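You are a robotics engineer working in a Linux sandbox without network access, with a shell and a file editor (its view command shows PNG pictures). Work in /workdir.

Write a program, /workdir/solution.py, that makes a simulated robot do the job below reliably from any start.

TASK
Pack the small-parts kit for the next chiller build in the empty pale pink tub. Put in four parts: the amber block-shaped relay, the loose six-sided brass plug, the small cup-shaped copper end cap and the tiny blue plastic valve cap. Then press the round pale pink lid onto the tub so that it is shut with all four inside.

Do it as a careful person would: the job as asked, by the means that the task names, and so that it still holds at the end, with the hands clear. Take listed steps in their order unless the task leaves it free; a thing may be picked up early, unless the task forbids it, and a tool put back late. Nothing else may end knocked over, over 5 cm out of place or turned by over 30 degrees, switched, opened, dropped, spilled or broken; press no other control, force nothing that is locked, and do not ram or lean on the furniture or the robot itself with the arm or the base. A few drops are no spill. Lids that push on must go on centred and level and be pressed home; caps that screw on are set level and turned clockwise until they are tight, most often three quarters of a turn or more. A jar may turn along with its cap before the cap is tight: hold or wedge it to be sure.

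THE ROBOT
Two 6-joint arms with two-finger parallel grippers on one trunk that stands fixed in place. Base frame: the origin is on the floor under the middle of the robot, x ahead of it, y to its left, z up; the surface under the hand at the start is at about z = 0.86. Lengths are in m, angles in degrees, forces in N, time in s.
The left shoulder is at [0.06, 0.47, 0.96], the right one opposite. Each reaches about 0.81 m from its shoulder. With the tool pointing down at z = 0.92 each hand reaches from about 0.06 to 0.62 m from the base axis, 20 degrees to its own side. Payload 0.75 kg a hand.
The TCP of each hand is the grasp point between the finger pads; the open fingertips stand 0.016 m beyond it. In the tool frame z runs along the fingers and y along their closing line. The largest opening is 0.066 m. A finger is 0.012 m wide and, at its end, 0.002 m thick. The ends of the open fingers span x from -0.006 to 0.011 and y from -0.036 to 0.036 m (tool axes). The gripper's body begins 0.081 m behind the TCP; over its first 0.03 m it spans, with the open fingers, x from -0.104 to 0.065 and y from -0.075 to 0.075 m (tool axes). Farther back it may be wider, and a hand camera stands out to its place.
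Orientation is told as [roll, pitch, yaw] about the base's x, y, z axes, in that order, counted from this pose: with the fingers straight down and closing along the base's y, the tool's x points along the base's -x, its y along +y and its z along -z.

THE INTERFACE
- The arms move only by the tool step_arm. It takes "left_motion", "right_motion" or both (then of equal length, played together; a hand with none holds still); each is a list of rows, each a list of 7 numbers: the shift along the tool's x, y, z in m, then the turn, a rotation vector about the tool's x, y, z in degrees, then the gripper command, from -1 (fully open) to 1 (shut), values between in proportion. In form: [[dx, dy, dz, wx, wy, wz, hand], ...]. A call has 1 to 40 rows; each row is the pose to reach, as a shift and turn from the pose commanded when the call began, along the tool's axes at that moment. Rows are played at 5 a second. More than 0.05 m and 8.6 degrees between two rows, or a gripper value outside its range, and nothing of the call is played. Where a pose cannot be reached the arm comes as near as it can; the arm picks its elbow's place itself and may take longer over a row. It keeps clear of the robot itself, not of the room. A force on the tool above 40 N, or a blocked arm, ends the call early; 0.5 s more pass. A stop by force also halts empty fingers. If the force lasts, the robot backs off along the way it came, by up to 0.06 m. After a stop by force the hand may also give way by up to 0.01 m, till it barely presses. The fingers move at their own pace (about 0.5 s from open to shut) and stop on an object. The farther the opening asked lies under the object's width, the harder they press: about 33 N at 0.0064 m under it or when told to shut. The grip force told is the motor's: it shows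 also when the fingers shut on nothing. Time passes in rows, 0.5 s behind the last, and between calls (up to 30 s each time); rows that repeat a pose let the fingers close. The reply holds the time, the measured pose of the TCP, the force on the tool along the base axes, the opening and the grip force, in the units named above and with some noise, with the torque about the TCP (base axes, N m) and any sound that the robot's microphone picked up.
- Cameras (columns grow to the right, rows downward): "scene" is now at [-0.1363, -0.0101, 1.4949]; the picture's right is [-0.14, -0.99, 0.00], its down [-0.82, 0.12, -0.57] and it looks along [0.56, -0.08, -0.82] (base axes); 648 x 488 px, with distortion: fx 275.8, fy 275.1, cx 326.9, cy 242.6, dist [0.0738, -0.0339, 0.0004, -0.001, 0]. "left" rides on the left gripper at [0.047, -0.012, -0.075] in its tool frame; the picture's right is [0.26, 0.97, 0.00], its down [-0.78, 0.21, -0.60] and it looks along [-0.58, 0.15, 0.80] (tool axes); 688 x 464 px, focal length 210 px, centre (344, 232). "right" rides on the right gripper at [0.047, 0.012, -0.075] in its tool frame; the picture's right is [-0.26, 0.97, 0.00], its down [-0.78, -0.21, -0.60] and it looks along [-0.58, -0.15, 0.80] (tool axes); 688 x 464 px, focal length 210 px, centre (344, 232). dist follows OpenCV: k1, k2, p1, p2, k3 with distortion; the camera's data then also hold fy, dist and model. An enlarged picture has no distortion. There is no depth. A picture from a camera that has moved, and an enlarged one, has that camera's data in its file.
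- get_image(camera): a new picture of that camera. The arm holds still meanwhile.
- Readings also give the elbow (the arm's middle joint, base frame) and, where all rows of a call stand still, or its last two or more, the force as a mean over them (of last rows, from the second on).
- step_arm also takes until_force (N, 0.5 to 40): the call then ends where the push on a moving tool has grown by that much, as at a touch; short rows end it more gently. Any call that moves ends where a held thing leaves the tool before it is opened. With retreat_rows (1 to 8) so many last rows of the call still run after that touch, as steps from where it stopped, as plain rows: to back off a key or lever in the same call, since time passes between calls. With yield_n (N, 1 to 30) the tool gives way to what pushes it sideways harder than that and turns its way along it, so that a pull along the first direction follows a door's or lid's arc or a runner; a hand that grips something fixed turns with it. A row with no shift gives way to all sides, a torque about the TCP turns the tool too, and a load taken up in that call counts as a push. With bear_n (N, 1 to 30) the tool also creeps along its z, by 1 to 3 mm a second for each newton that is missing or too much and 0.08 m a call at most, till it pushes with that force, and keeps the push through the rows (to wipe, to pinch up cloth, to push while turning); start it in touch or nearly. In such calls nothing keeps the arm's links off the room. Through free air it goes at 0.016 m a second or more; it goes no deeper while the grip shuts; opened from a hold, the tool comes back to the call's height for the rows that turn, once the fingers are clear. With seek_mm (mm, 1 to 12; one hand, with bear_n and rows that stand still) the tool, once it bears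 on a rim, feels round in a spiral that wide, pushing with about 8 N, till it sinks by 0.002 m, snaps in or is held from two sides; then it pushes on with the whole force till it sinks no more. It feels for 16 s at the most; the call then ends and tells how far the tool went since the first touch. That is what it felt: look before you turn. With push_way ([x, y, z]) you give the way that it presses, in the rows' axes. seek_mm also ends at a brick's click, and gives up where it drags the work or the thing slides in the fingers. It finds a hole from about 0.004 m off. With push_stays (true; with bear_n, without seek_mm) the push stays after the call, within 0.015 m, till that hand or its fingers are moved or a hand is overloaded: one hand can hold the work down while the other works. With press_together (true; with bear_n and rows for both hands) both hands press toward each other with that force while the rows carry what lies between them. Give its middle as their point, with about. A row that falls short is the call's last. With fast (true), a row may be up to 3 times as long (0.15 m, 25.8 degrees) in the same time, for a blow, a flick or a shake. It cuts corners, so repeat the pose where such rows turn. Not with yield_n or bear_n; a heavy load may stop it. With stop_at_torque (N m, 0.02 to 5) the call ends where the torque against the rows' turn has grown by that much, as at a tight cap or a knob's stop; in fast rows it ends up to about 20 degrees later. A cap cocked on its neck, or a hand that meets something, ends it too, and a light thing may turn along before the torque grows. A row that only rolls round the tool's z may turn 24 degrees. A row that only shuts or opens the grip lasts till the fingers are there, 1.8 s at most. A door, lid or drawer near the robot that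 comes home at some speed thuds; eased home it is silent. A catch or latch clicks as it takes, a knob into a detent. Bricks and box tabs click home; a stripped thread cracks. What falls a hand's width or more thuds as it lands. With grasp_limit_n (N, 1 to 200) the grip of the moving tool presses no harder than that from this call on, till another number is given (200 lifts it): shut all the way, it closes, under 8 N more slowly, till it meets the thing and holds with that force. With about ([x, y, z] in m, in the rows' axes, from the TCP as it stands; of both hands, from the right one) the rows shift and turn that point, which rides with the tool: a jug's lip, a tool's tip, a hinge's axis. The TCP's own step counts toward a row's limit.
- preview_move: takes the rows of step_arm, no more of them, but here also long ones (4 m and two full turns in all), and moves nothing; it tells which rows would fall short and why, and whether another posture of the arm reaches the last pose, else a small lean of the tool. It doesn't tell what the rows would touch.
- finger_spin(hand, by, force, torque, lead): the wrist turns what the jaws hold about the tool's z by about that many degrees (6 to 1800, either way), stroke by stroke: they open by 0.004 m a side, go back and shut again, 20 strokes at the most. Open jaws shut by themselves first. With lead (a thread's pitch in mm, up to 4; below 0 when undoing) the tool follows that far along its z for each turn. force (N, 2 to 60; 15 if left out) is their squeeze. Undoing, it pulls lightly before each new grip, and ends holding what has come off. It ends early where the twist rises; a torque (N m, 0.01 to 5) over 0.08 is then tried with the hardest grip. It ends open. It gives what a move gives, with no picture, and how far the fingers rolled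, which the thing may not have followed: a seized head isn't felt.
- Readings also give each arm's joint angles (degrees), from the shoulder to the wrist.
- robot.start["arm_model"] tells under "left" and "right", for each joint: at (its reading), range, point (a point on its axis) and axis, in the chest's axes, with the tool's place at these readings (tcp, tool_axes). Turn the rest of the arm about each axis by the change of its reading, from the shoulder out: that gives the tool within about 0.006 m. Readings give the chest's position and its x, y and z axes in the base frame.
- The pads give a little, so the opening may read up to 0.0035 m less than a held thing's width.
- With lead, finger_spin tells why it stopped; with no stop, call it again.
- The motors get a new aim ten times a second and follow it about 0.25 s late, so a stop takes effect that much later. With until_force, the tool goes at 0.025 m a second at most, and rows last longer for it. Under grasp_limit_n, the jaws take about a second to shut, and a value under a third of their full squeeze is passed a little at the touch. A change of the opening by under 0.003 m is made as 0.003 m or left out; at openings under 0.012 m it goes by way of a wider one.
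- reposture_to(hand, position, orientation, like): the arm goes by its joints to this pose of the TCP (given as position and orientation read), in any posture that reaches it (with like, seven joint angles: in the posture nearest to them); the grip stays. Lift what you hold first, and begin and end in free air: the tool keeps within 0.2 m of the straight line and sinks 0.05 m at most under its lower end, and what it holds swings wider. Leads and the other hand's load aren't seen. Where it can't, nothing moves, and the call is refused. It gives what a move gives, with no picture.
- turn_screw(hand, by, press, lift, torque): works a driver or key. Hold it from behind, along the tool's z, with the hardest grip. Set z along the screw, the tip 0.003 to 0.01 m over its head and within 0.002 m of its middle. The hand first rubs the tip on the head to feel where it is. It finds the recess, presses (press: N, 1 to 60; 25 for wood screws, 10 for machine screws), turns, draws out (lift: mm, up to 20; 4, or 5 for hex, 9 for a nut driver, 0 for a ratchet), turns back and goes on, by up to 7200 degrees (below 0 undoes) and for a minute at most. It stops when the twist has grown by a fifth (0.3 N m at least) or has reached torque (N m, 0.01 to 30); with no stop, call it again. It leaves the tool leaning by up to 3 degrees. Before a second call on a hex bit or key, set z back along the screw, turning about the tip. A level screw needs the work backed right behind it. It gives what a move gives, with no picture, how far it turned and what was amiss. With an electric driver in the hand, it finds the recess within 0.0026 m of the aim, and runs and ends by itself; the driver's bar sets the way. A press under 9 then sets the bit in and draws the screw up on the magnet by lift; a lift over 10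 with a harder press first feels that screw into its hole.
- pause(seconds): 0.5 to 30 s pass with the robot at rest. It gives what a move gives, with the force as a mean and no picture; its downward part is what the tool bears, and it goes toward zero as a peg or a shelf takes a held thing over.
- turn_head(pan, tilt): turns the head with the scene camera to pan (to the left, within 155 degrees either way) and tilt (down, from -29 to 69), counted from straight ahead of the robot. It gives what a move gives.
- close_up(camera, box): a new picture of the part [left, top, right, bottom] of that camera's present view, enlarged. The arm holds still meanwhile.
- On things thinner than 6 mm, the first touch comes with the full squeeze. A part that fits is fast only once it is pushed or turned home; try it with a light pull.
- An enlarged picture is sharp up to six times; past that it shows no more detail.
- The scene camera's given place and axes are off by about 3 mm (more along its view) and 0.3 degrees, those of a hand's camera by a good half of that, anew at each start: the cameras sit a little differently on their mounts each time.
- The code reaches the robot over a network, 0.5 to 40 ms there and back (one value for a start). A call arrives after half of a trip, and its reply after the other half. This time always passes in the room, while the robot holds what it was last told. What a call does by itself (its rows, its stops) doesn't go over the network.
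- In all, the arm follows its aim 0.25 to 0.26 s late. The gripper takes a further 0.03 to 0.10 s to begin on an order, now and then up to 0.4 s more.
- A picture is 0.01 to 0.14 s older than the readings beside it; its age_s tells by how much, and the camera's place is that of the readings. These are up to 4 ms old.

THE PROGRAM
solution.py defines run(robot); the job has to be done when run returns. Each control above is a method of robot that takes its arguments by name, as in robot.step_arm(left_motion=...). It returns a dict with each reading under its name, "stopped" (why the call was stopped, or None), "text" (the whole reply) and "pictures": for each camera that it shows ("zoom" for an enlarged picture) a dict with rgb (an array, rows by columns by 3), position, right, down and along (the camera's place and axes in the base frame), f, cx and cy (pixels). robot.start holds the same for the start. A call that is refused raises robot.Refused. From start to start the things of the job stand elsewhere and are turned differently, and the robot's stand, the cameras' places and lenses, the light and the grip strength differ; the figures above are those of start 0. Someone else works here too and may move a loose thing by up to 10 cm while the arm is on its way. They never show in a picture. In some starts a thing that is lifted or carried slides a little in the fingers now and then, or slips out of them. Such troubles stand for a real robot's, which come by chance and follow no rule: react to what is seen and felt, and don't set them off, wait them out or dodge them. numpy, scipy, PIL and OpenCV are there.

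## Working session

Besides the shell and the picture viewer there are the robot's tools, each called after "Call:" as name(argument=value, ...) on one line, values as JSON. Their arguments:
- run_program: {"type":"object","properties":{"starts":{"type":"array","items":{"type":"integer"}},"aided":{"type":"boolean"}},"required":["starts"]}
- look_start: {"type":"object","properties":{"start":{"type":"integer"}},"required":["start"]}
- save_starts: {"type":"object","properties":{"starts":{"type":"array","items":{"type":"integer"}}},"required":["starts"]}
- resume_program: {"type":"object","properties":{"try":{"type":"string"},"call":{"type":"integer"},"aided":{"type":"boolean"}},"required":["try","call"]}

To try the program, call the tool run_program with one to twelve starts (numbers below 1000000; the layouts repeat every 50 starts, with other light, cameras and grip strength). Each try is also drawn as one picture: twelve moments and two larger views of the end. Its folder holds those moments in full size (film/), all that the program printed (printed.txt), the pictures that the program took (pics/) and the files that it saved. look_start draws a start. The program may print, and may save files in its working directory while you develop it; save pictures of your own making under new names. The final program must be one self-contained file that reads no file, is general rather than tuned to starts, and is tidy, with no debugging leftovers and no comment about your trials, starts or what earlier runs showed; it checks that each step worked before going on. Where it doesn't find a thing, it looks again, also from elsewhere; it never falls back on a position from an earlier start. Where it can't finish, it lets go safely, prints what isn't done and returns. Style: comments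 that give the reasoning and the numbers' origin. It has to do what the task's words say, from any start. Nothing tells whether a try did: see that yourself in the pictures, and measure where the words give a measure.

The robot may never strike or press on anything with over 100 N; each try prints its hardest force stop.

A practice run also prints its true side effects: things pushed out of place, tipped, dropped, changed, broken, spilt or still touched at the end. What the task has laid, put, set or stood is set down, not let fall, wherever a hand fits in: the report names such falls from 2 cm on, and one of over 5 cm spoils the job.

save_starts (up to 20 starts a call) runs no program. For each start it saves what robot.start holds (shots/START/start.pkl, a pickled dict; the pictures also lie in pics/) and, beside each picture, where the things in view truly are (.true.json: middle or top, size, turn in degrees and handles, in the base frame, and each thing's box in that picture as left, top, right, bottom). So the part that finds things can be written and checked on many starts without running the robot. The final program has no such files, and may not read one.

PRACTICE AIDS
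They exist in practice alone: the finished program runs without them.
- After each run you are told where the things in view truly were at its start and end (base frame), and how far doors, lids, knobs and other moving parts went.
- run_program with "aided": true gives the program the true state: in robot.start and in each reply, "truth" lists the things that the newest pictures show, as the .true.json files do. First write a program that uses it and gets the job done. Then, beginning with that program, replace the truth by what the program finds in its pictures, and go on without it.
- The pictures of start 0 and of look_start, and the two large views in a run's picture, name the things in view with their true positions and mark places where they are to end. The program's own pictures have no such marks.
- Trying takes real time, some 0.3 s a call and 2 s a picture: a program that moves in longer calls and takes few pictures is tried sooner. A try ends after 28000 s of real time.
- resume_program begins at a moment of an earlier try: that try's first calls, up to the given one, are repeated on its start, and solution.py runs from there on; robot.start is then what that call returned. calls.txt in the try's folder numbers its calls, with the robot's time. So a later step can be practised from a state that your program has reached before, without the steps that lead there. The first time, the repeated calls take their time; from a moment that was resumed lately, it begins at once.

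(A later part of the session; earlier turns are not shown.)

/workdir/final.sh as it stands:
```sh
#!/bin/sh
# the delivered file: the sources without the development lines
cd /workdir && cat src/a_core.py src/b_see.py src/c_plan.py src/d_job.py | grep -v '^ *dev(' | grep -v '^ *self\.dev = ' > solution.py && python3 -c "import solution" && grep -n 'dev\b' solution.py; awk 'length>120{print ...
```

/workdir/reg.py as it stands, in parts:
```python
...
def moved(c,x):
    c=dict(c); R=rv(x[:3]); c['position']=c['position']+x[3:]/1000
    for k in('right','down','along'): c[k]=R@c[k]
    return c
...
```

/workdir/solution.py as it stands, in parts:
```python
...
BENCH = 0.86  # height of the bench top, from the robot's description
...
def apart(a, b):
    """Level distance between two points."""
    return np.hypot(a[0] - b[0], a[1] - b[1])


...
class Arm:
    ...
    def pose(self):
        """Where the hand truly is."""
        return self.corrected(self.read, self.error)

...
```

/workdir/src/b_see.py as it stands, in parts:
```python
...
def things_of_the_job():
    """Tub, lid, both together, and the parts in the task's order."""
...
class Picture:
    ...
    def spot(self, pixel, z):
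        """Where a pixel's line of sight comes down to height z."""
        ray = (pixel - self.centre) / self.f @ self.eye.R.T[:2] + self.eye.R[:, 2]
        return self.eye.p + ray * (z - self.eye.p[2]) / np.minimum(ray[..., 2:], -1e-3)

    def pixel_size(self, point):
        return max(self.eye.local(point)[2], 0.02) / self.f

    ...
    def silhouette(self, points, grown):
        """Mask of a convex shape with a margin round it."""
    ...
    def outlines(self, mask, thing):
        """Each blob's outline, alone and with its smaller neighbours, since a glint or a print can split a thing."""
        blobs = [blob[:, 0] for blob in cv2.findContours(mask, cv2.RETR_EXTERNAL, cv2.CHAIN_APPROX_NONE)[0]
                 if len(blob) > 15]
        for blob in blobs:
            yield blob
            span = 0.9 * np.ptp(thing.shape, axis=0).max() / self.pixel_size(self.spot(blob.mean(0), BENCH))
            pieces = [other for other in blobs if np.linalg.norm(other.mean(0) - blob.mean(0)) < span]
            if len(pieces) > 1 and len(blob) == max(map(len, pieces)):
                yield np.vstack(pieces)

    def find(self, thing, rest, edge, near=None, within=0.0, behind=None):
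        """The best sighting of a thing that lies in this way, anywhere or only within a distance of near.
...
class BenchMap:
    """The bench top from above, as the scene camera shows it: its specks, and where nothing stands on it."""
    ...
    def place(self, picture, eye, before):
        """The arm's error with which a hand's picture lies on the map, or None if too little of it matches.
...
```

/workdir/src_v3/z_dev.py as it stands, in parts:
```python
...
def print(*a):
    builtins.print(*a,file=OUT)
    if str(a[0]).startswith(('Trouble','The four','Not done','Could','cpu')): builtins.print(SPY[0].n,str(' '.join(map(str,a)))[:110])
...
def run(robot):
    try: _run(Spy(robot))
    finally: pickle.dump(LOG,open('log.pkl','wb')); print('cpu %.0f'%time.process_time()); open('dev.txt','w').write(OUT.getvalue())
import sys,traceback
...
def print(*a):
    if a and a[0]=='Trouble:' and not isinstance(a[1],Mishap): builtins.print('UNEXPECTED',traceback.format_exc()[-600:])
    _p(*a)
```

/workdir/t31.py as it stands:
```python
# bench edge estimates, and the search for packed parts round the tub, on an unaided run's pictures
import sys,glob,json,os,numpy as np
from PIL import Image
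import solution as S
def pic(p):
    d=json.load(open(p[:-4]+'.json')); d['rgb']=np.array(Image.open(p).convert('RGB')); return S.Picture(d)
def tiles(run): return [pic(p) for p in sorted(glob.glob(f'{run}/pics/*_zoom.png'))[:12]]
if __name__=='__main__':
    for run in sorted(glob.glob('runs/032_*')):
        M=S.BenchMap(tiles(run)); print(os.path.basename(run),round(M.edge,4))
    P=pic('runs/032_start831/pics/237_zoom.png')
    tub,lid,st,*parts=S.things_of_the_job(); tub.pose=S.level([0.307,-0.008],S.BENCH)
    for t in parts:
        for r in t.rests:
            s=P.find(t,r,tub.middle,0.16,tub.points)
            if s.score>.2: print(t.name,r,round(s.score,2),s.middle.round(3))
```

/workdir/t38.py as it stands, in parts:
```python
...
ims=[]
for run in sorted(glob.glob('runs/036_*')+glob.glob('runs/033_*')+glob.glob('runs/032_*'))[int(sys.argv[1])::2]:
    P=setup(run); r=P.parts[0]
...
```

View /workdir/v/mm.png

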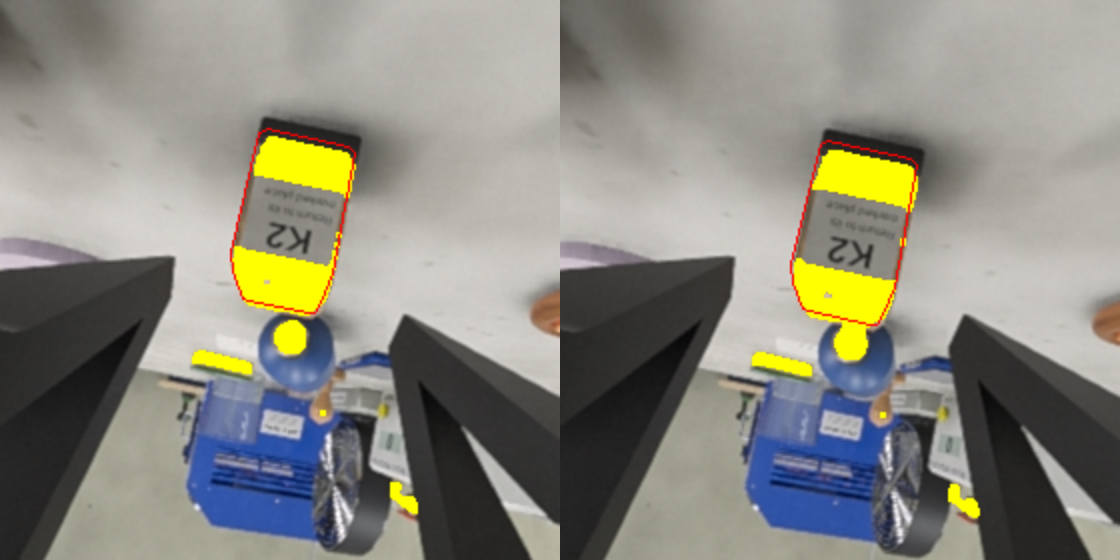

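```bash
cd /workdir && python3 - <<'E'
def sub(path, a, b):
    s=open(path).read(); assert s.count(a)==1,(path,a,s.count(a)); open(path,'w').write(s.replace(a,b))
sub('src/b_see.py','''        """Each blob's outline, alone and with its smaller neighbours, since a glint or a print can split a thing."""
''','''        """Each blob's outline, alone and with its neighbours, since a glint or a label can split a thing."""
''')
sub('src/b_see.py','''        for blob in blobs:
            yield blob
            span = 0.9 * np.ptp(thing.shape, axis=0).max() / self.pixel_size(self.spot(blob.mean(0), BENCH))
            pieces = [other for other in blobs if np.linalg.norm(other.mean(0) - blob.mean(0)) < span]
            if len(pieces) > 1 and len(blob) == max(map(len, pieces)):
                yield np.vstack(pieces)
''','''        middles, groups = np.array([blob.mean(0) for blob in blobs]), {(k,) for k in range(len(blobs))}
        for middle in middles:
            span = 0.9 * np.ptp(thing.shape, axis=0).max() / self.pixel_size(self.spot(middle, BENCH))
            groups.add(tuple(np.flatnonzero(np.linalg.norm(middles - middle, axis=1) < span)))
        return [np.vstack([blobs[k] for k in group]) for group in sorted(groups)]
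''')
E
sh final.sh; python3 t40.py | grep -v blob; cat > t41.py <<'E'
# old against new finder: the score of the true thing, and of the best clutter once the true thing is blanked
from t31 import *
import types,time,copy
def load(src):
    m=types.ModuleType('m'); exec(src,m.__dict__); return m
V={'old':load(open('final_037.py.txt').read()),'new':load(open('solution.py').read())}
R={k:{} for k in V}; moved=[]; T0={k:0 for k in V}
for run in sorted(glob.glob('runs/036_*')+glob.glob('runs/033_*')+glob.glob('runs/037_*'))[int(sys.argv[1])::2]:
    T=tiles(run); edge=S.BenchMap(T).edge; tub,lid,st,*parts=S.things_of_the_job()
    for t in (tub,lid,*parts):
        B={}
        for k,m in V.items():
            for P in T: P.__class__=m.Picture
            t0=time.process_time(); B[k]=max((P.find(t,r,edge) for P in T for r in t.rests),key=S.merit); T0[k]+=time.process_time()-t0
        if B['old'].score>t.sure and S.apart(B['old'].middle,B['new'].middle)>.003: moved.append((run[-3:],t.name))
        if B['old'].score<=t.sure and B['new'].score>t.sure: moved.append((run[-3:],t.name,'now found',B['new'].middle.round(3)))
        for k,m in V.items():
            c=0
            for P in T:
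                Q=copy.copy(P); Q.__class__=m.Picture; Q.masks=dict(P.masks)
                if B['old'].score>.25: Q.masks[t.colour]=P.masks[t.colour]&(1-P.silhouette(B['old'].pose.place(t.shape),.012))
                c=max([c]+[Q.find(t,r,edge).score for r in t.rests])
            R[k].setdefault(t.name,[]).append((B[k].score,c))
for k in V: print(k,'cpu %.0f'%T0[k],{n:(round(float(np.median([a for a,b in v])),2),[round(float(x),2) for x in sorted(b for a,b in v)[-2:]]) for n,v in R[k].items()})
print('changed',moved)
E
timeout 570 python3 t41.py 0 > v/o0.txt & timeout 570 python3 t41.py 1 > v/o1.txt; wait; cat v/o0.txt v/o1.txt
```

```text
 1580 10618 83514 solution.py
021_left [ 1.   0.7  1.7 -0.9  0.3  0.6] 0.0 None eye z 1.107
029_left [ 2.   1.4  1.9 -0.8  0.3  0.6] 0.61 [0.545 0.024 0.889] eye z 1.086
055_left [-1.5  2.4  1.9 -0.5 -0.7  0.7] 0.77 [0.546 0.023 0.889] eye z 1.116
080_left [ 2.   3.6  2.7 -0.9 -0.8  0.5] 0.5 [0.544 0.023 0.889] eye z 1.034
083_left [ 3.9  3.6  3.1 -0.8 -0.4  0.6] 0.0 None eye z 0.939
107_left [ 3.2  4.1  3.8 -0.9 -0.5  0.7] 0.45 [0.544 0.023 0.889] eye z 1.025
110_left [ 4.5  3.6  3.6 -0.7 -0.2  0.6] 0.0 None eye z 0.936
old cpu 78 {'tub': (0.99, [0.27, 0.28]), 'lid': (0.99, [0.29, 0.29]), 'relay': (0.87, [0.26, 0.29]), 'brass plug': (0.93, [0.54, 0.6]), 'copper end cap': (0.97, [0.3, 0.35]), 'blue valve cap': (0.94, [0.38, 0.38])}
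new cpu 81 {'tub': (0.99, [0.27, 0.28]), 'lid': (0.99, [0.29, 0.29]), 'relay': (0.87, [0.27, 0.29]), 'brass plug': (0.93, [0.54, 0.6]), 'copper end cap': (0.97, [0.3, 0.35]), 'blue valve cap': (0.94, [0.38, 0.38])}
changed []
old cpu 79 {'tub': (0.99, [0.28, 0.3]), 'lid': (1.0, [0.29, 0.29]), 'relay': (0.87, [0.27, 0.28]), 'brass plug': (0.9, [0.53, 0.6]), 'copper end cap': (0.96, [0.33, 0.4]), 'blue valve cap': (0.93, [0.39, 0.39])}
new cpu 81 {'tub': (0.99, [0.28, 0.3]), 'lid': (1.0, [0.29, 0.29]), 'relay': (0.87, [0.28, 0.3]), 'brass plug': (0.9, [0.53, 0.6]), 'copper end cap': (0.96, [0.33, 0.4]), 'blue valve cap': (0.93, [0.39, 0.39])}
changed []
```

```bash
cd /workdir && python3 t40.py | grep -A8 -E '^(083|110)' | grep -v '^107'
```

```text
083_left [ 3.9  3.6  3.1 -0.8 -0.4  0.6] 0.0 None eye z 0.939
   blob 66 [310.5 220.5] guess [ 0.546 -0.44   0.882]
   blob 46 [344.5 208. ] guess [ 0.581 -0.15   0.882]
   blob 194 [342.  189.5] guess [ 0.558 -0.059  0.882]
   blob 148 [342. 180.] guess [ 0.552 -0.03   0.882]
   blob 128 [352. 123.] guess [0.54  0.054 0.882]
110_left [ 4.5  3.6  3.6 -0.7 -0.2  0.6] 0.0 None eye z 0.936
   blob 66 [310.5 221.5] guess [ 0.545 -0.43   0.882]
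   blob 163 [342. 194.] guess [ 0.559 -0.062  0.882]
   blob 133 [352. 130.] guess [0.539 0.054 0.882]
```

```bash
cd /workdir && ls && diff final_037.py.txt solution.py && wc -l solution.py; cmp final_037.py.txt runs/037_start40/solution.py && echo same037
```

```text
build.sh
chk.py
col.py
dev.py
dump.py
e1.py
e2.py
e3.py
e4.py
e5.py
e6.py
e7.py
e8.py
final.sh
final_033.py.txt
final_037.py.txt
kin.py
lay.py
lg.sh
lib0.py
lib1.py
lid.sh
mm.py
mont.py
ov.py
pics
plot.py
reg.py
regress.py
replay.py
runs
sheet.py
shots
solution.py
src
src_v1
src_v2
src_v3
start0
stiff.py
t1.py
t10.py
t11.py
t12.py
t13.py
t14.py
t15.py
t16.py
t17.py
t18.py
t19.py
t2.py
t20.py
t21.py
t22.py
t23.py
t24.py
t25.py
t26.py
t27.py
t28.py
t29.py
t3.py
t30.py
t31.py
t32.py
t33.py
t34.py
t35.py
t36.py
t37.py
t38.py
t39.py
t4.py
t40.py
t41.py
t5.py
t6.py
t7.py
t8.py
t9.py
t_cal.py
t_chart.py
t_find.py
t_off.py
t_plan.py
t_reg.py
t_rel.py
t_time.py
tab.py
v
ver.py
480c480
<         """Each blob's outline, alone and with its smaller neighbours, since a glint or a print can split a thing."""
---
>         """Each blob's outline, alone and with its neighbours, since a glint or a label can split a thing."""
483,488c483,487
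<         for blob in blobs:
<             yield blob
<             span = 0.9 * np.ptp(thing.shape, axis=0).max() / self.pixel_size(self.spot(blob.mean(0), BENCH))
<             pieces = [other for other in blobs if np.linalg.norm(other.mean(0) - blob.mean(0)) < span]
<             if len(pieces) > 1 and len(blob) == max(map(len, pieces)):
<                 yield np.vstack(pieces)
---
>         middles, groups = np.array([blob.mean(0) for blob in blobs]), {(k,) for k in range(len(blobs))}
>         for middle in middles:
>             span = 0.9 * np.ptp(thing.shape, axis=0).max() / self.pixel_size(self.spot(middle, BENCH))
>             groups.add(tuple(np.flatnonzero(np.linalg.norm(middles - middle, axis=1) < span)))
>         return [np.vstack([blobs[k] for k in group]) for group in sorted(groups)]
same037
```

```bash
cd /workdir && cat final.sh && cat src/b_see.py && cat t40.py && cat t41.py
```

```text
#!/bin/sh
# the delivered file: the sources without the development lines
cd /workdir && cat src/a_core.py src/b_see.py src/c_plan.py src/d_job.py | grep -v '^ *dev(' | grep -v '^ *self\.dev = ' > solution.py && python3 -c "import solution" && grep -n 'dev\b' solution.py; awk 'length>120{print FILENAME": "FNR" too long"}' solution.py; wc solution.py


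# ---------------------------------------------------------------------------------------------------- the things

def ring(radius, z, count=32):
    """Points of a level circle."""
    return np.array([at(radius * compass(a), z) for a in np.arange(count) * 360 / count])


def oblong(x, y, z):
    """Points of a level rectangle of these half sides, with corners rounded by 2 mm."""
    corners = [(x - 0.002, y), (x, y - 0.002)]
    return np.array([[i * a, j * b, z] for a, b in corners for i in (1, -1) for j in (1, -1)])


AROUND = ring(1, 0, 48)[:, :2]  # the directions in which outlines are compared
UPRIGHT = (0, 0)


class Thing:
    """A thing's colour and convex shape, and where it is known to be (pose is None while that is unknown).

    hold tells how far under its top an upright part is gripped. rests are the ways that it may lie on the bench,
    as turns about its x and y: a part that has slipped need not land upright.
    """

    def __init__(self, name, colour, layers, hold=None, rests=(UPRIGHT,)):
        self.name, self.colour, self.hold, self.rests = name, colour, hold, rests
        self.shape = np.vstack(layers)
        self.round, size = len(layers[0]) > 8, np.ptp(self.shape, axis=0).max()
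        # The score that a sighting needs. The smaller a shape, the more easily clutter resembles it.
        self.sure = 0.4 if size > 0.1 else 0.5 if size > 0.03 else 0.6
        self.pose, self.rest = None, UPRIGHT
        self.rivals = []  # other readings of the same outline, until a second view decides

    def resting(self, x, y, yaw=0.0, rest=UPRIGHT):
        """Its pose when it lies on the bench in this way."""
        R = turn("xyz", [*rest, 0 if self.round and rest[0] != 90 else yaw])
        return Pose([x, y, BENCH - min((self.shape @ R[2]).min(), 0)], R)

    @property
    def points(self):
        return self.pose.place(self.shape)

    @property
    def middle(self):
        return (self.points.min(0) + self.points.max(0)) / 2

    @property
    def top(self):
        return self.points[:, 2].max()

    def width(self, toward):
        return np.ptp(self.points @ compass(toward))

    def gaps(self, points):
        """How far each point is beside or above it."""
        sideways = points[..., :2] @ AROUND[::2].T - (self.points[:, :2] @ AROUND[::2].T).max(0)
        return np.maximum(sideways.max(-1), points[..., 2] - self.top)


# Here and below, the things' sizes are as measured on them.
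TUB_RADIUS, TUB_FOOT, TUB_HEIGHT, LID_RADIUS, LID_HEIGHT = 0.053, 0.048, 0.094, 0.056, 0.012
BORE, TAPER = 0.0495, (TUB_RADIUS - TUB_FOOT) / TUB_HEIGHT  # inner radius at the rim, and the wall's slope
RIM, FLOOR = BENCH + TUB_HEIGHT, BENCH + 0.004
SEAT = RIM - 0.0075  # the shut lid's lower edge


def things_of_the_job():
    """Tub, lid, both together, and the parts in the task's order."""
    ways = (UPRIGHT, (90, 0), (180, 0))
    return (
        Thing("tub", "pink", [ring(TUB_FOOT, 0, 72), ring(TUB_RADIUS, TUB_HEIGHT, 72)]),
        Thing("lid", "pink", [ring(LID_RADIUS, 0, 72), ring(LID_RADIUS, LID_HEIGHT, 72)]),
        Thing("shut tub", "pink", [ring(TUB_FOOT, 0, 72), ring(LID_RADIUS, SEAT - BENCH, 72),
                                   ring(LID_RADIUS, SEAT - BENCH + LID_HEIGHT, 72)]),
        Thing("relay", "yellow", [oblong(0.0165, 0.0135, 0.004), oblong(0.0170, 0.0140, 0.039),
                                  oblong(0.0155, 0.0125, 0.043)], 0.010, (UPRIGHT, (90, 0), (0, 90))),
        Thing("brass plug", "yellow", [ring(0.0129, 0.001), ring(0.0129, 0.0075), ring(0.0086, 0.021)], 0.003, ways),
        Thing("copper end cap", "orange", [ring(0.0106, 0.001), ring(0.0118, 0.022)], 0.008, ways[:2]),
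        Thing("blue valve cap", "blue", [ring(0.010, 0.001), ring(0.010, 0.011), ring(0.0086, 0.019)], 0.006, ways))


# ---------------------------------------------------------------------------------------------------- seeing

Sighting = namedtuple("Sighting", "score pose rest middle")


def merit(sighting):
    """A small part has much the same outline whichever way it lies, and upright is the likeliest."""
    return sighting.score + 0.15 * (sighting.rest == UPRIGHT and sighting.score > 0)


class Picture:
    """A picture without distortion, with its camera and a mask for each colour that matters."""

    def __init__(self, shot):
        self.rgb, self.f = shot["rgb"], shot["f"]
        self.centre = np.array([shot["cx"], shot["cy"]]) - 0.5
        self.eye = Pose(shot["position"], np.column_stack([shot["right"], shot["down"], shot["along"]]))
        # In logarithms, brightness and colour cast are mere offsets. The pale bench top serves as the white.
        red, green, blue = cv2.split(np.log(cv2.GaussianBlur(self.rgb.astype(np.float32), (0, 0), 1.0) + 8))
        a, b = red - green, green - blue
        x, y, _ = self.spot(np.indices(a.shape[::-1]).T, BENCH).T
        middle = ((abs(x - 0.5) < 0.24) & (abs(y) < 0.5)).T
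        pale = (middle if middle.mean() > 0.05 else True) & (abs(a) < 0.25) & (abs(b) < 0.25)
        pale &= green > np.percentile(green[pale], 80) - 0.5
        # Tub and lid are pale too and may fill much of the view; the bench is the least pink of what is pale.
        bench = pale & (abs(a - b - np.percentile((a - b)[pale], 25)) < 0.04)
        a, b, self.light = (c - np.median(c[bench]) for c in (a, b, green))
        hue, depth = np.degrees(np.arctan2(b, a)) % 360, np.hypot(a, b)
        self.bare = (abs(self.light) < 0.5) & (abs(a - b) < 0.05) & (depth < 0.1)
        # The limits lie round the things' measured colours. Amber and brass share the hues from 66 to 81, yellow
        # plastic begins at 87, and copper is paler where it shines. Dark and large is a finger or an arm.
        self.masks = {"yellow": (depth > 0.17) & (depth < 1) & (hue > 55) & (hue < 86) & (self.light > -1.2),
                      "orange": (depth > np.where(self.light > -0.15, 0.13, 0.22)) & (hue > 15) & (hue < 58),
                      "blue": (depth > 0.28) & (hue > 215) & (hue < 262),
                      "pink": (a - b > 0.065) & (hue > 265) & (depth < 0.35) & (self.light > -1.2),
                      "dark": (self.light < -0.9) & (depth < 0.3)}
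        for colour, mask in self.masks.items():
            side = 9 if colour == "dark" else 3
            self.masks[colour] = cv2.morphologyEx(mask.astype(np.uint8), cv2.MORPH_OPEN, np.ones((side, side)))
        _, labels, stats, _ = cv2.connectedComponentsWithStats(self.masks["dark"])
        self.masks["dark"] &= stats[labels, cv2.CC_STAT_AREA] > 4000

    def pixels(self, points, eye=None):
        """Where points show in the picture."""
        local = (eye or self.eye).local(points)
        return self.centre + self.f * local[..., :2] / np.maximum(local[..., 2:], 1e-3)

    def pixel_index(self, points):
        """The same as columns and rows inside the picture."""
        return np.clip(self.pixels(points), 0, np.array(self.light.shape[::-1]) - 1).round().astype(int).T

    def spot(self, pixel, z):
        """Where a pixel's line of sight comes down to height z."""
        ray = (pixel - self.centre) / self.f @ self.eye.R.T[:2] + self.eye.R[:, 2]
        return self.eye.p + ray * (z - self.eye.p[2]) / np.minimum(ray[..., 2:], -1e-3)

    def pixel_size(self, point):
        return max(self.eye.local(point)[2], 0.02) / self.f

    def spans(self, points):
        """How far the outline of these points reaches in each direction of AROUND."""
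        return (self.pixels(points) @ AROUND.T).max(0)

    def silhouette(self, points, grown):
        """Mask of a convex shape with a margin round it."""
        mask, points = np.zeros(self.light.shape, np.uint8), points[self.eye.local(points)[:, 2] > 0.01]
        if len(points):
            hull = cv2.convexHull(self.pixels(points).round().astype(np.int32))
            cv2.fillConvexPoly(mask, hull, 1)
            cv2.polylines(mask, [hull], True, 1, 1 + int(2 * grown / self.pixel_size(points.mean(0))))
        return mask

    def hides(self, front, thing):
        """Whether front may cover a good part of thing."""
        u, v = self.pixel_index(thing.middle)
        return self.silhouette(front.points, 0.015)[v, u]

    def outlines(self, mask, thing):
        """Each blob's outline, alone and with its neighbours, since a glint or a label can split a thing."""
        blobs = [blob[:, 0] for blob in cv2.findContours(mask, cv2.RETR_EXTERNAL, cv2.CHAIN_APPROX_NONE)[0]
                 if len(blob) > 15]
        middles, groups = np.array([blob.mean(0) for blob in blobs]), {(k,) for k in range(len(blobs))}
        for middle in middles:
            span = 0.9 * np.ptp(thing.shape, axis=0).max() / self.pixel_size(self.spot(middle, BENCH))
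            groups.add(tuple(np.flatnonzero(np.linalg.norm(middles - middle, axis=1) < span)))
        return [np.vstack([blobs[k] for k in group]) for group in sorted(groups)]

    def find(self, thing, rest, edge, near=None, within=0.0, behind=None):
        """The best sighting of a thing that lies in this way, anywhere or only within a distance of near.

        The bench begins at x = edge; what shows before that is the floor. behind is a shape that may stand in front
        of the thing. An outline says nothing where it meets that shape, the picture's border or something else that
        may hide the thing.
        """
        mask, hidden = self.masks[thing.colour], np.pad(self.masks["dark"][1:-1, 1:-1], 1, constant_values=1)
        if thing.colour != "pink":
            hidden |= cv2.erode(self.masks["pink"], np.ones((3, 3)))
        if thing.colour != "blue":
            hidden |= self.masks["blue"]
        cover = np.zeros_like(mask) if behind is None else self.silhouette(behind, 0.003)
        if near is not None:
            points = thing.resting(0, 0, 0, rest).place(thing.shape)
            cover |= 1 - self.silhouette(points + at(near - points.mean(0), 0), within + 0.005)
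        mask, hidden = mask & ~cover, cv2.dilate(hidden | cover, np.ones((9, 9)))
        best, height = Sighting(0.0, None, rest, None), BENCH + thing.shape[:, 2].max() / 2
        for outline in self.outlines(mask, thing):
            middle = (outline.min(0) + outline.max(0)) / 2
            guess = self.spot(middle, height)
            if not (edge < guess[0] < 0.8 and abs(guess[1]) < 0.5):  # the part of the bench that the hands work on
                continue
            if near is not None and apart(guess, near) > within + np.ptp(thing.shape[:, 0]):
                continue
            touch = outline[(outline @ AROUND.T).argmax(0)]
            # A contour runs through the middles of the outermost pixels; the edge is nearly half a pixel beyond.
            reach, free = (touch * AROUND).sum(1) + 0.4, hidden[touch[:, 1], touch[:, 0]] == 0
            spans = self.spans(thing.resting(*guess[:2]).place(thing.shape))
            if not 0.5 < reach.mean() / spans.mean() < 1.8:  # far too small or too large to be worth a fit
                continue
            guesses = [guess]
            if thing.colour == "pink" and abs(reach.mean() / spans.mean() - 1) > 0.08:
                # Tub and lid may run into one blob: also try the thing against each side of it.
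                guesses += [self.spot(middle + (reach[k] - spans[k]) * AROUND[k], height) for k in range(0, 48, 8)]
            yaws = range(0, 360, 60) if 90 in rest else [0] if thing.round else [0, 60, 120]
            for guess, yaw in product(guesses, yaws):
                start = guess - thing.resting(0, 0, yaw, rest).place(thing.shape).mean(0)
                sighting = self.fit(thing, rest, [*start[:2], yaw], reach, free)
                if sighting.score > best.score and (near is None or apart(sighting.middle, near) < within):
                    best = sighting
        return best

    def fit(self, thing, rest, v, reach, free):
        """Fit v = (x, y, yaw) to an outline's reach.

        The score is the share of directions in which shape and outline agree, less the share in which the shape
        stands out where nothing hides it.
        """
        size = self.pixel_size(at(v, BENCH + thing.shape[:, 2].max() / 2))
        slack = 0.0004 + 0.7 * size  # the shape's own error and the blur of an edge

        def gaps(v):
            gap = (self.spans(thing.resting(*v, rest).place(thing.shape)) - reach) * size / slack
            return np.where(free, gap, np.minimum(gap, 0))

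        for scale in (3, 1):
            v = least_squares(gaps, v, loss="cauchy", f_scale=scale, x_scale=[1, 1, 3000], max_nfev=20).x
        # Pale pink on a pale bench has a less sure edge than the other colours.
        gap, pose = gaps(v) / (1.7 if thing.colour == "pink" else 1), thing.resting(*v, rest)
        return Sighting(np.mean(free / (1 + gap ** 4)) - np.mean(gap > 2), pose, rest, pose.place(thing.shape).mean(0))


class BenchMap:
    """The bench top from above, as the scene camera shows it: its specks, and where nothing stands on it."""

    # Cells of about one enlarged pixel, over the 0.6 by 0.9 m that the hands work in.
    CELL, CORNER, SHAPE = 0.0006, np.array([0.15, -0.45, BENCH]), (1000, 1500)

    def __init__(self, pictures):
        self.marks, self.known = np.zeros((2, *self.SHAPE), np.float32)
        for picture in pictures:
            marks, known = self.specks(picture, picture.eye, self.CORNER, self.SHAPE)
            self.marks += marks
            self.known += known
        self.marks /= np.maximum(self.known, 1)
        self.eye = pictures[0].eye.p
        self.bare = cv2.morphologyEx((self.known > 0).astype(np.uint8), cv2.MORPH_CLOSE, np.ones((21, 21)))
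        # The bench begins behind the last of the near rows that is mostly not bare. Its edge is no obstacle.
        front = np.flatnonzero(self.bare[:300, 250:-250].mean(1) < 0.5).max(initial=0)
        self.edge = self.CORNER[0] + self.CELL * front + 0.014  # its pale front face shows about this wide
        self.bare[:front + 50] = 1
        self.room = None

    def cells(self, points):
        cells = np.clip((points - self.CORNER)[..., :2] / self.CELL, 0, np.array(self.SHAPE) - 1).astype(np.int32)
        return cells[..., 0], cells[..., 1]

    def beyond(self, points):
        """Where the scene camera's lines of sight through these points meet the bench."""
        return self.eye + (points - self.eye) * (BENCH - self.eye[2]) / (points[..., 2:] - self.eye[2])

    def leave_out(self, things):
        """Clear the job's things, which will move, and stains under 1 cm across: the rest is to be kept clear of."""
        for thing in things:
            hull = cv2.convexHull(np.column_stack(self.cells(self.beyond(thing.points))[::-1]))
            cv2.polylines(cv2.fillConvexPoly(self.bare, hull, 1), [hull], True, 1, 30)
        self.bare = cv2.morphologyEx(self.bare, cv2.MORPH_CLOSE, np.ones((7, 7)))  # slivers left of their shadows
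        _, labels, stats, _ = cv2.connectedComponentsWithStats(1 - self.bare)
        self.bare[stats[labels, cv2.CC_STAT_AREA] * self.CELL ** 2 < 0.01 ** 2] = 1
        # A pale patch that is cut off from the rest is no bench but a label on something.
        _, labels, stats, _ = cv2.connectedComponentsWithStats(self.bare)
        self.bare[labels != 1 + stats[1:, cv2.CC_STAT_AREA].argmax()] = 0
        self.room = self.CELL * cv2.distanceTransform(self.bare, cv2.DIST_L2, 3)

    def gaps(self, points):
        """Room round each point. With no depth to go by, it is free if the bench under it or behind it is bare."""
        return np.maximum(self.room[self.cells(points)], self.room[self.cells(self.beyond(points))])

    def specks(self, picture, eye, corner, shape):
        """A picture's bare bench on the map's cells, and where there is any.

        Only detail of 1 to 3 mm is kept, and cut off at 3 per cent, so that shadows and edges count for little.
        """
        lens = np.array([[picture.f, 0, picture.centre[0]], [0, picture.f, picture.centre[1]], [0, 0, 1]])
        warp = lens @ eye.R.T @ np.column_stack([[0, self.CELL, 0], [self.CELL, 0, 0], corner - eye.p])
        light, bare = (cv2.warpPerspective(layer, warp, shape[::-1], flags=cv2.INTER_LINEAR | cv2.WARP_INVERSE_MAP)
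                       for layer in (picture.light, picture.bare.astype(np.float32)))
        known = cv2.erode((cv2.blur(bare, (5, 5)) > 0.6).astype(np.uint8), np.ones((11, 11))).astype(np.float32)
        fine, broad = (cv2.GaussianBlur(light * known, (0, 0), s) / (cv2.GaussianBlur(known, (0, 0), s) + 1e-6)
                       for s in (1.7, 5))
        return np.clip(fine - broad, -0.03, 0.03) * known, known

    def place(self, picture, eye, before):
        """The arm's error with which a hand's picture lies on the map, or None if too little of it matches.

        eye(error) gives the camera's pose for an error, and before is the error as last known. It is sought both
        near that and afresh, as far as the 6 degrees by which a hand may be off.
        """
        # The error changes with posture by some 6 mm and 1.5 degrees; the whole of it is up to three times that.
        usual = np.repeat([6, 1.5], 3) * (1 if before.any() else 3)
        # A speck shows in four patches and any three specks can be fitted, so a dozen patches may agree by chance.
        # The more unusual a result, the more it needs beyond that, up to a second dozen.
        best, found = 12, None
        for guess, widest in ((before, 28), (np.zeros(6), 55)):
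            error, agreeing = self.match(picture, eye, guess, widest)
            support = agreeing - min(np.sum(((error - before) / usual) ** 2), 12)
            if support > best:
                best, found = support, error
                self.dev = (error, 0, agreeing)
        return found

    def match(self, picture, eye, guess, widest):
        """Fit the error to patches found on the map within widest cells; return it, and how many agree with it."""
        start, half = eye(guess), 25  # a patch of 3 cm mostly holds a few specks
        middle = ((start.p + 0.08 * start.R[:, 2] - self.CORNER) / self.CELL).astype(int)
        window = tuple(slice(max(c - 400, 0), max(c + 400, 200)) for c in middle[:2])
        corner, marks = self.CORNER + self.CELL * np.array([window[0].start, window[1].start, 0]), self.marks[window]
        x, y = (c + self.CELL * np.arange(n) for c, n in zip(corner - start.p, marks.shape))
        # Past 0.32 m a pixel of the hand's camera (210 px focal length) is coarser than the specks.
        near = (self.known[window] > 0) & (x[:, None] ** 2 + y ** 2 < 0.32 ** 2 - (start.p[2] - BENCH) ** 2)
        v = guess
        for search in (widest, 14, 6):
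            seen, known = self.specks(picture, eye(v), corner, marks.shape)
            share, edge = cv2.blur(known * near, (2 * half, 2 * half)), half + search
            starts, spots = [], []
            for i, j in product(*(range(edge, size - edge, half) for size in known.shape)):
                if share[i, j] > 0.75:
                    scores = cv2.matchTemplate(marks[i - edge:i + edge, j - edge:j + edge],
                                               seen[i - half:i + half, j - half:j + half], cv2.TM_CCOEFF_NORMED)
                    _, score, _, (dj, di) = cv2.minMaxLoc(scores)
                    if score > 0.45:
                        starts.append(corner + self.CELL * np.array([i, j, 0]))
                        spots.append(starts[-1] + self.CELL * np.array([di - search, dj - search, 0]))
            if len(spots) < 8:
                return v, 0
            pixels = picture.pixels(np.array(starts), eye(v))

            def misses(w):  # in pixels; a change of 2 mm or degrees weighs as one, to hold what the view leaves open
                return np.r_[(picture.pixels(np.array(spots), eye(w)) - pixels).ravel(), (w - guess) / 2]

            for scale in (10, 4, 1) if search > 30 else (4, 1) if search > 20 else (1,):
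                fit = least_squares(misses, v, loss="cauchy", f_scale=scale)
                v = fit.x
        agree = np.linalg.norm(fit.fun[:-6].reshape(-1, 2), axis=1) < 1.5
        return v, agree.sum() if agree.mean() >= 0.35 else 0
from t33 import *
import cv2
run='runs/037_start47'; d=run+'/pics/'
M=S.BenchMap(tiles(run)); a=S.Arm('left')
MP=np.array([.047,-.012,-.075])
def mountR(run,side):
    import pickle
    s=pickle.load(open(sorted(glob.glob('shots/*/start.pkl'))[0],'rb')); p=s['pictures'][side]
    R=S.turn('xyz',s[side+'_orientation'])@S.leaning(0,0); E=np.column_stack([p['right'],p['down'],p['along']])
    return R.T@(np.array(p['position'])-s[side+'_position']),R.T@E
def sight(a,P):
    mp,mR=mountR(run,a.side); R=P.eye.R@mR.T; a.read=S.Pose(P.eye.p-R@mp,R)
    def eye(e):
        t=a.corrected(a.read,e); return S.Pose(t.place(mp),t.R@mR)
    e=M.place(P,eye,a.error)
    if e is not None: a.error=e
    P.eye=eye(a.error); return e
if __name__=='__main__':
  tub,lid,st,r,*_=S.things_of_the_job(); r.pose=r.resting(.544,.023,-79); ims=[]
  for n in '021_left 029_left 055_left 080_left 083_left 107_left 110_left'.split():
    P=pic(d+n+'.png'); e=sight(a,P); s=P.find(r,r.rest,.2,r.middle,.02)
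    print(n,None if e is None else e.round(1),round(float(s.score),2),None if s.pose is None else s.middle.round(3),'eye z',P.eye.p[2].round(3))
    if n in('083_left','110_left'):
        im=P.rgb[...,::-1].copy(); im[P.masks['yellow']>0]=(0,255,255)
        cv2.polylines(im,[cv2.convexHull(P.pixels(r.points).round().astype(np.int32))],True,(0,0,255),1)
        near=r.middle; pts=r.resting(0,0,0).place(r.shape); m=P.masks['yellow']&P.silhouette(pts+S.at(near-pts.mean(0),0),.025)
        for o in P.outlines(m,r):
            mid=(o.min(0)+o.max(0))/2; print('   blob',len(o),mid,'guess',P.spot(mid,S.BENCH+.0215).round(3))
        ims.append(cv2.resize(im[40:320,200:480],None,fx=2,fy=2))
  cv2.imwrite('v/mm.png',np.hstack(ims))
# old against new finder: the score of the true thing, and of the best clutter once the true thing is blanked
from t31 import *
import types,time,copy
def load(src):
    m=types.ModuleType('m'); exec(src,m.__dict__); return m
V={'old':load(open('final_037.py.txt').read()),'new':load(open('solution.py').read())}
R={k:{} for k in V}; moved=[]; T0={k:0 for k in V}
for run in sorted(glob.glob('runs/036_*')+glob.glob('runs/033_*')+glob.glob('runs/037_*'))[int(sys.argv[1])::2]:
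    T=tiles(run); edge=S.BenchMap(T).edge; tub,lid,st,*parts=S.things_of_the_job()
    for t in (tub,lid,*parts):
        B={}
        for k,m in V.items():
            for P in T: P.__class__=m.Picture
            t0=time.process_time(); B[k]=max((P.find(t,r,edge) for P in T for r in t.rests),key=S.merit); T0[k]+=time.process_time()-t0
        if B['old'].score>t.sure and S.apart(B['old'].middle,B['new'].middle)>.003: moved.append((run[-3:],t.name))
        if B['old'].score<=t.sure and B['new'].score>t.sure: moved.append((run[-3:],t.name,'now found',B['new'].middle.round(3)))
        for k,m in V.items():
            c=0
            for P in T:
                Q=copy.copy(P); Q.__class__=m.Picture; Q.masks=dict(P.masks)
                if B['old'].score>.25: Q.masks[t.colour]=P.masks[t.colour]&(1-P.silhouette(B['old'].pose.place(t.shape),.012))
                c=max([c]+[Q.find(t,r,edge).score for r in t.rests])
            R[k].setdefault(t.name,[]).append((B[k].score,c))
for k in V: print(k,'cpu %.0f'%T0[k],{n:(round(float(np.median([a for a,b in v])),2),[round(float(x),2) for x in sorted(b for a,b in v)[-2:]]) for n,v in R[k].items()})
print('changed',moved)
```

```bash
cd /workdir && cat src/a_core.py
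```

```text
"""Packs the four small parts into the pale pink tub and presses its lid on.

The work goes round one loop: look over the bench, choose a step from what is seen, do it, check it.

* Things are picked out by their colour, and told apart and located by the outline of their known shape.
* A hand lies millimetres and degrees from where it is read, too much for parts of 2 cm. So the scene camera maps
  the specks of the bench top, and each hand's camera finds its own place on that map. Things and hands are then
  known in one frame, whatever the scene camera's own error is.
* Each part is lowered into the tub before it is let go, and counts as packed once it is seen there.
* The lid is wider than a gripper opens. Both hands carry it between their fingertips, hook it over the rim and
  press it until it snaps. Tub and lid are first brought to where both hands reach.

Lengths are in m, angles in degrees and forces in N, in the base frame, unless a comment says otherwise.
"""
from collections import namedtuple
from contextlib import suppress
from itertools import product

import cv2
import numpy as np
from scipy.optimize import least_squares
from scipy.spatial.transform import Rotation

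BENCH = 0.86  # height of the bench top, from the robot's description
JAW = 0.066  # the grippers' largest opening, likewise
UP = np.array([0.0, 0.0, 1.0])


class Mishap(Exception):
    """A step went wrong and may be tried again."""


# ---------------------------------------------------------------------------------------------------- geometry

def turn(axes, angles):
    """Rotation matrix of Euler angles."""
    return Rotation.from_euler(axes, angles, degrees=True).as_matrix()


def spin(vector):
    """Rotation matrix of a rotation vector."""
    return Rotation.from_rotvec(vector, degrees=True).as_matrix()


def spin_of(matrix):
    """Rotation vector of a rotation matrix."""
    return Rotation.from_matrix(matrix).as_rotvec(degrees=True)


def compass(angle):
    """Level unit vector, counted from the base's x to the left."""
    return np.array([np.cos(np.radians(angle)), np.sin(np.radians(angle)), 0.0])


def bearing(vector):
    """The angle of a vector, counted as compass does."""
    return np.degrees(np.arctan2(vector[1], vector[0]))


def at(point, z):
    """The point at height z straight over or under the given one."""
    return np.array([point[0], point[1], z])


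def apart(a, b):
    """Level distance between two points."""
    return np.hypot(a[0] - b[0], a[1] - b[1])


class Pose:
    """Place p and axes R (columns) of a tool, camera or thing."""

    def __init__(self, p, R):
        self.p, self.R = np.array(p, float), R

    def shifted(self, by):
        return Pose(self.p + by, self.R)

    def at_height(self, z):
        return Pose(at(self.p, z), self.R)

    def backed(self, by):
        """Drawn back along its own z, which for a tool is along the fingers."""
        return self.shifted(-by * self.R[:, 2])

    def place(self, points):
        """From its own frame into the base frame."""
        return np.asarray(points) @ self.R.T + self.p

    def local(self, points):
        """From the base frame into its own."""
        return (np.asarray(points) - self.p) @ self.R


def level(point, z):
    """An unturned pose at height z."""
    return Pose(at(point, z), np.eye(3))


def leaning(heading, tilt):
    """Tool axes with the fingers leaning by tilt from straight down toward heading, and closing across it."""
    return turn("ZY", [heading, 180.0 - tilt])


# ---------------------------------------------------------------------------------------------------- the arms

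class Arm:
    """One arm: what it reaches, how its soft joints trail, and how far the hand is from where it is read.

    Joint angles q are those of waist, shoulder, elbow, forearm roll, wrist bend and tool roll.
    """

    # Shoulder to elbow to wrist to TCP, from the joints' points in robot.start["arm_model"].
    UPPER, FORE, HAND = 0.3058, 0.300, 0.200
    # N m a degree, measured: a joint's torque over the angle by which it then stands off its aim.
    STIFFNESS = np.array([3.0, 4.6, 5.0, 0.9, 2.6, 0.7])

    def __init__(self, side):
        self.side = side
        self.sign = 1 if side == "left" else -1
        self.shoulder = np.array([0.06, 0.47 * self.sign, 0.96])  # from the robot's description
        self.read = self.aim = None  # the pose last read, and the one last commanded
        self.width = self.opening = JAW  # the same for the fingers
        self.error = np.zeros(6)  # true less read: the TCP's place in mm, then the last three joints
        self.force = np.zeros(3)  # the push that the hand is to keep up while it moves
        self.learnt = np.zeros((2, 6))  # additions to lags()
        self.wanted = self.way = None  # where the last move was to end, and which way each joint came

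    @property
    def pose(self):
        """Where the hand truly is."""
        return self.corrected(self.read, self.error)

    def corrected(self, pose, error):
        # The turn is put down to the wrist's joints, so that it stays right when the hand rolls.
        return Pose(pose.p + error[:3] / 1000, self.forward(self.joints(pose) + np.r_[0, 0, 0, error[3:]]).R)

    def as_read(self, pose):
        """What the readings will say when the hand is truly at this pose."""
        read = self.corrected(pose, -self.error)
        return Pose(read.p, pose.R @ self.corrected(read, self.error).R.T @ read.R)

    def heading(self, point):
        return bearing(point - self.shoulder)

    def stretch(self, pose):
        """Distance from the shoulder to the wrist; the straight arm has 0.606."""
        return np.linalg.norm(pose.p - self.HAND * pose.R[:, 2] - self.shoulder)

    def strain(self, pose):
        """Cost of a pose: infinite out of reach, and rising where the elbow is nearly straight."""
        pose = self.as_read(pose)
        q, stretch = self.joints(pose), self.stretch(pose)
        # Some degrees inside the arm model's ranges (70, 126, 175), for corrections. Near a straight wrist, or
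        # with the forearm rolled past the side, a small step of the tool would swing the joints far.
        if stretch > 0.592 or q[1] > 67 or abs(q[3]) > 100 or not 14 < q[4] < 121 or abs(q[5]) > 166:
            return np.inf
        return 20 * max(stretch - 0.57, 0)

    def swing(self, pose):
        """The largest turn of a wrist joint on the way to this pose."""
        return abs(self.joints(self.as_read(pose)) - self.joints(self.read))[3:].max()

    def within_reach(self, pose):
        """The pose, drawn in toward the shoulder at the same height if it is too far out."""
        wrist = self.as_read(pose).backed(self.HAND).p - self.shoulder
        excess = np.hypot(*wrist[:2]) - np.sqrt(0.585 ** 2 - wrist[2] ** 2)
        return pose.shifted(-max(excess, 0) * compass(bearing(wrist)))

    def joints(self, pose):
        """Joint angles for a pose, with the elbow up."""
        wrist = pose.p - self.HAND * pose.R[:, 2] - self.shoulder
        a, b = self.UPPER, self.FORE
        d = min(np.linalg.norm(wrist), a + b - 0.002)
        elbow = np.degrees(np.arccos((d * d - a * a - b * b) / (2 * a * b)))
        lift = np.degrees(np.arctan2(np.hypot(*wrist[:2]), wrist[2])
                          - np.arccos((d * d + a * a - b * b) / (2 * a * d)))
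        waist = bearing(wrist)
        rest = turn("ZY", [waist, lift + elbow]).T @ pose.R
        return np.r_[waist, lift, elbow, Rotation.from_matrix(rest).as_euler("ZYZ", degrees=True)]

    def forward(self, q):
        """The pose for joint angles."""
        upper, fore = turn("ZY", q[:2]), turn("ZY", [q[0], q[1] + q[2]])
        R = fore @ turn("ZYZ", q[3:])
        return Pose(self.shoulder + self.UPPER * upper[:, 2] + self.FORE * fore[:, 2] + self.HAND * R[:, 2], R)

    def lags(self, q):
        """By how much each joint's aim has to lead it to turn it backward (first row) or forward (second).

        Measured as aim less reading at rest. The band between the rows is the joint's friction; shoulder and
        elbow also bear the arm's weight, the shoulder the more the farther out the wrist is.
        """
        out = self.UPPER * np.sin(np.radians(q[1])) + self.FORE * np.sin(np.radians(q[1] + q[2]))
        return np.array([[-0.12, -0.3 - 5.0 * out, -0.65, -0.15, -0.45, -0.15],
                         [0.12, 0.0, 0.0, 0.15, 0.15, 0.15]]) + self.learnt

    def aim_for(self, q, way):
        """The pose to command so that joints that turn this way (-1, 0, 1 each) stand at q and exert the force."""
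        back, forth = self.lags(q)
        lead = (back * (1 - way) + forth * (1 + way)) / 2
        if self.force.any():
            levers = np.array([self.forward(q + d).p - self.forward(q).p for d in 0.01 * np.eye(6)]) / np.radians(0.01)
            lead += levers @ self.force / self.STIFFNESS
        return self.forward(q + lead)

    def plan(self, goal, steps, relax):
        """Poses to command for a straight move of the TCP to goal.

        The first takes up the friction, and the last is repeated since the arm follows late. With relax the aims
        then go to the middle of the friction band, where no joint strains on.
        """
        start, goal = self.read, self.as_read(goal)
        q0, q1 = self.joints(start), self.joints(goal)
        aims, q, self.way = [], q0, np.zeros(6)
        for t in np.arange(1, steps + 1) / steps:
            before = q
            q = self.joints(Pose(start.p + t * (goal.p - start.p), self.forward(q0 + t * (q1 - q0)).R))
            self.way = np.where(abs(q - before) > 0.03, np.sign(q - before), self.way)
            if not aims:
                aims.append(self.aim_for(before, self.way))
            aims.append(self.aim_for(q, self.way))
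        self.wanted = q
        return aims + [aims[-1]] + [self.aim_for(q, 0 * self.way)] * relax

    def learn(self):
        """Friction differs with load and posture: take over most of what a free move missed, within bounds."""
        miss = np.clip(self.wanted - self.joints(self.read), -1, 1)
        self.learnt += 0.6 * miss * np.array([self.way <= 0, self.way >= 0])
        self.learnt = np.clip(self.learnt, -1.2, 1.2)


class Rig:
    """Moves the arms to true poses in the base frame, by way of the robot's relative rows."""

    def __init__(self, robot):
        self.robot = robot
        self.left, self.right = self.arms = Arm("left"), Arm("right")
        self.reply, self.heard = None, ""
        self.note(robot.start)
        for arm in self.arms:
            self.resync(arm)

    def note(self, reply):
        """Take in a reply's readings and sounds."""
        if "left_position" in reply:
            self.reply = reply
            self.heard += str(reply.get("heard", ""))
            for arm in self.arms:
                R = turn("xyz", reply[arm.side + "_orientation"]) @ leaning(0, 0)
                arm.read = Pose(reply[arm.side + "_position"], R)
                arm.width = reply[arm.side + "_width"]
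        return reply

    def resync(self, arm):
        """Rows count from the commanded pose, which no reply tells: make it known by commanding the pose read."""
        reply, arm.aim = self.reply, arm.read
        with suppress(self.robot.Refused):  # the two then stay some millimetres apart, which learn() makes up for
            self.note(self.robot.reposture_to(
                hand=arm.side, position=reply[arm.side + "_position"],
                orientation=reply[arm.side + "_orientation"], like=reply[arm.side + "_joint angles"]))

    def play(self, aims, **options):
        """Command each arm's list of poses, in step_arm's limits: 0.05 m and 8.6 degrees a row, 40 rows a call."""
        rows = {arm: [] for arm in aims}
        last = {arm: arm.aim for arm in aims}
        for poses in zip(*aims.values()):
            legs = {arm: (pose.p - last[arm].p, spin_of(pose.R @ last[arm].R.T)) for arm, pose in zip(aims, poses)}
            parts = 1 + int(max(max(np.linalg.norm(d) / 0.048, np.linalg.norm(w) / 8.3) for d, w in legs.values()))
            for arm, (d, w) in legs.items():
                rows[arm] += [Pose(last[arm].p + d * t, spin(w * t) @ last[arm].R)
                              for t in np.arange(1, parts + 1) / parts]
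            last = dict(zip(aims, poses))
        for first in range(0, max(map(len, rows.values())), 40):
            motion = {}
            for arm in aims:
                grip = 1 - 2 * arm.opening / JAW
                batch = rows[arm][first:first + 40]
                motion[arm.side + "_motion"] = [
                    [*map(float, arm.aim.local(pose.p)), *map(float, spin_of(arm.aim.R.T @ pose.R)), float(grip)]
                    for pose in batch]
                arm.aim = batch[-1]
            stopped = self.note(self.robot.step_arm(**motion, **options))["stopped"]
            if stopped:  # by force, or since a held thing has slipped out; the robot then aims where it stands
                for arm in aims:
                    arm.aim = arm.read
                raise Mishap(stopped)

    def move(self, goals, step=0.03, learn=True, relax=True):
        """Move the arms together to their goals, by step a row. Moves that may touch something must not learn."""
        for tries_left in (2, 1, 0):
            # 230 degrees count as a metre, so that a usual step turns a joint by less than a row may.
            way = max(max(np.linalg.norm(goal.p - arm.pose.p), arm.swing(goal) / 230) for arm, goal in goals.items())
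            steps = max(int(np.ceil(way / step)), 1)
            try:
                self.play({arm: arm.plan(goal, steps, relax) for arm, goal in goals.items()})
                break
            except Mishap as stop:
                # Along a nearly straight arm the joints' friction alone can read as 40 N, with nothing touched.
                if not (tries_left and "force" in str(stop) and any(arm.stretch(arm.read) > 0.575 for arm in goals)):
                    raise
        if learn:
            for arm in goals:
                arm.learn()

    def settle(self, goals, within=0.0015, step=0.02):
        """Move, and correct up to three times, till the hands are as near to their goals as friction allows."""
        for _ in range(4):
            goals = {arm: goal for arm, goal in goals.items()
                     if np.linalg.norm(goal.p - arm.pose.p) > within
                     or np.linalg.norm(spin_of(goal.R @ arm.pose.R.T)) > 1.5}
            if goals:
                self.move(goals, step)

    def jaws(self, arm, opening, **options):
        """Open or shut the fingers on the spot; four rows cover their delay and travel."""
        arm.opening = opening
        self.play({arm: [arm.aim] * 4}, **options)
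```

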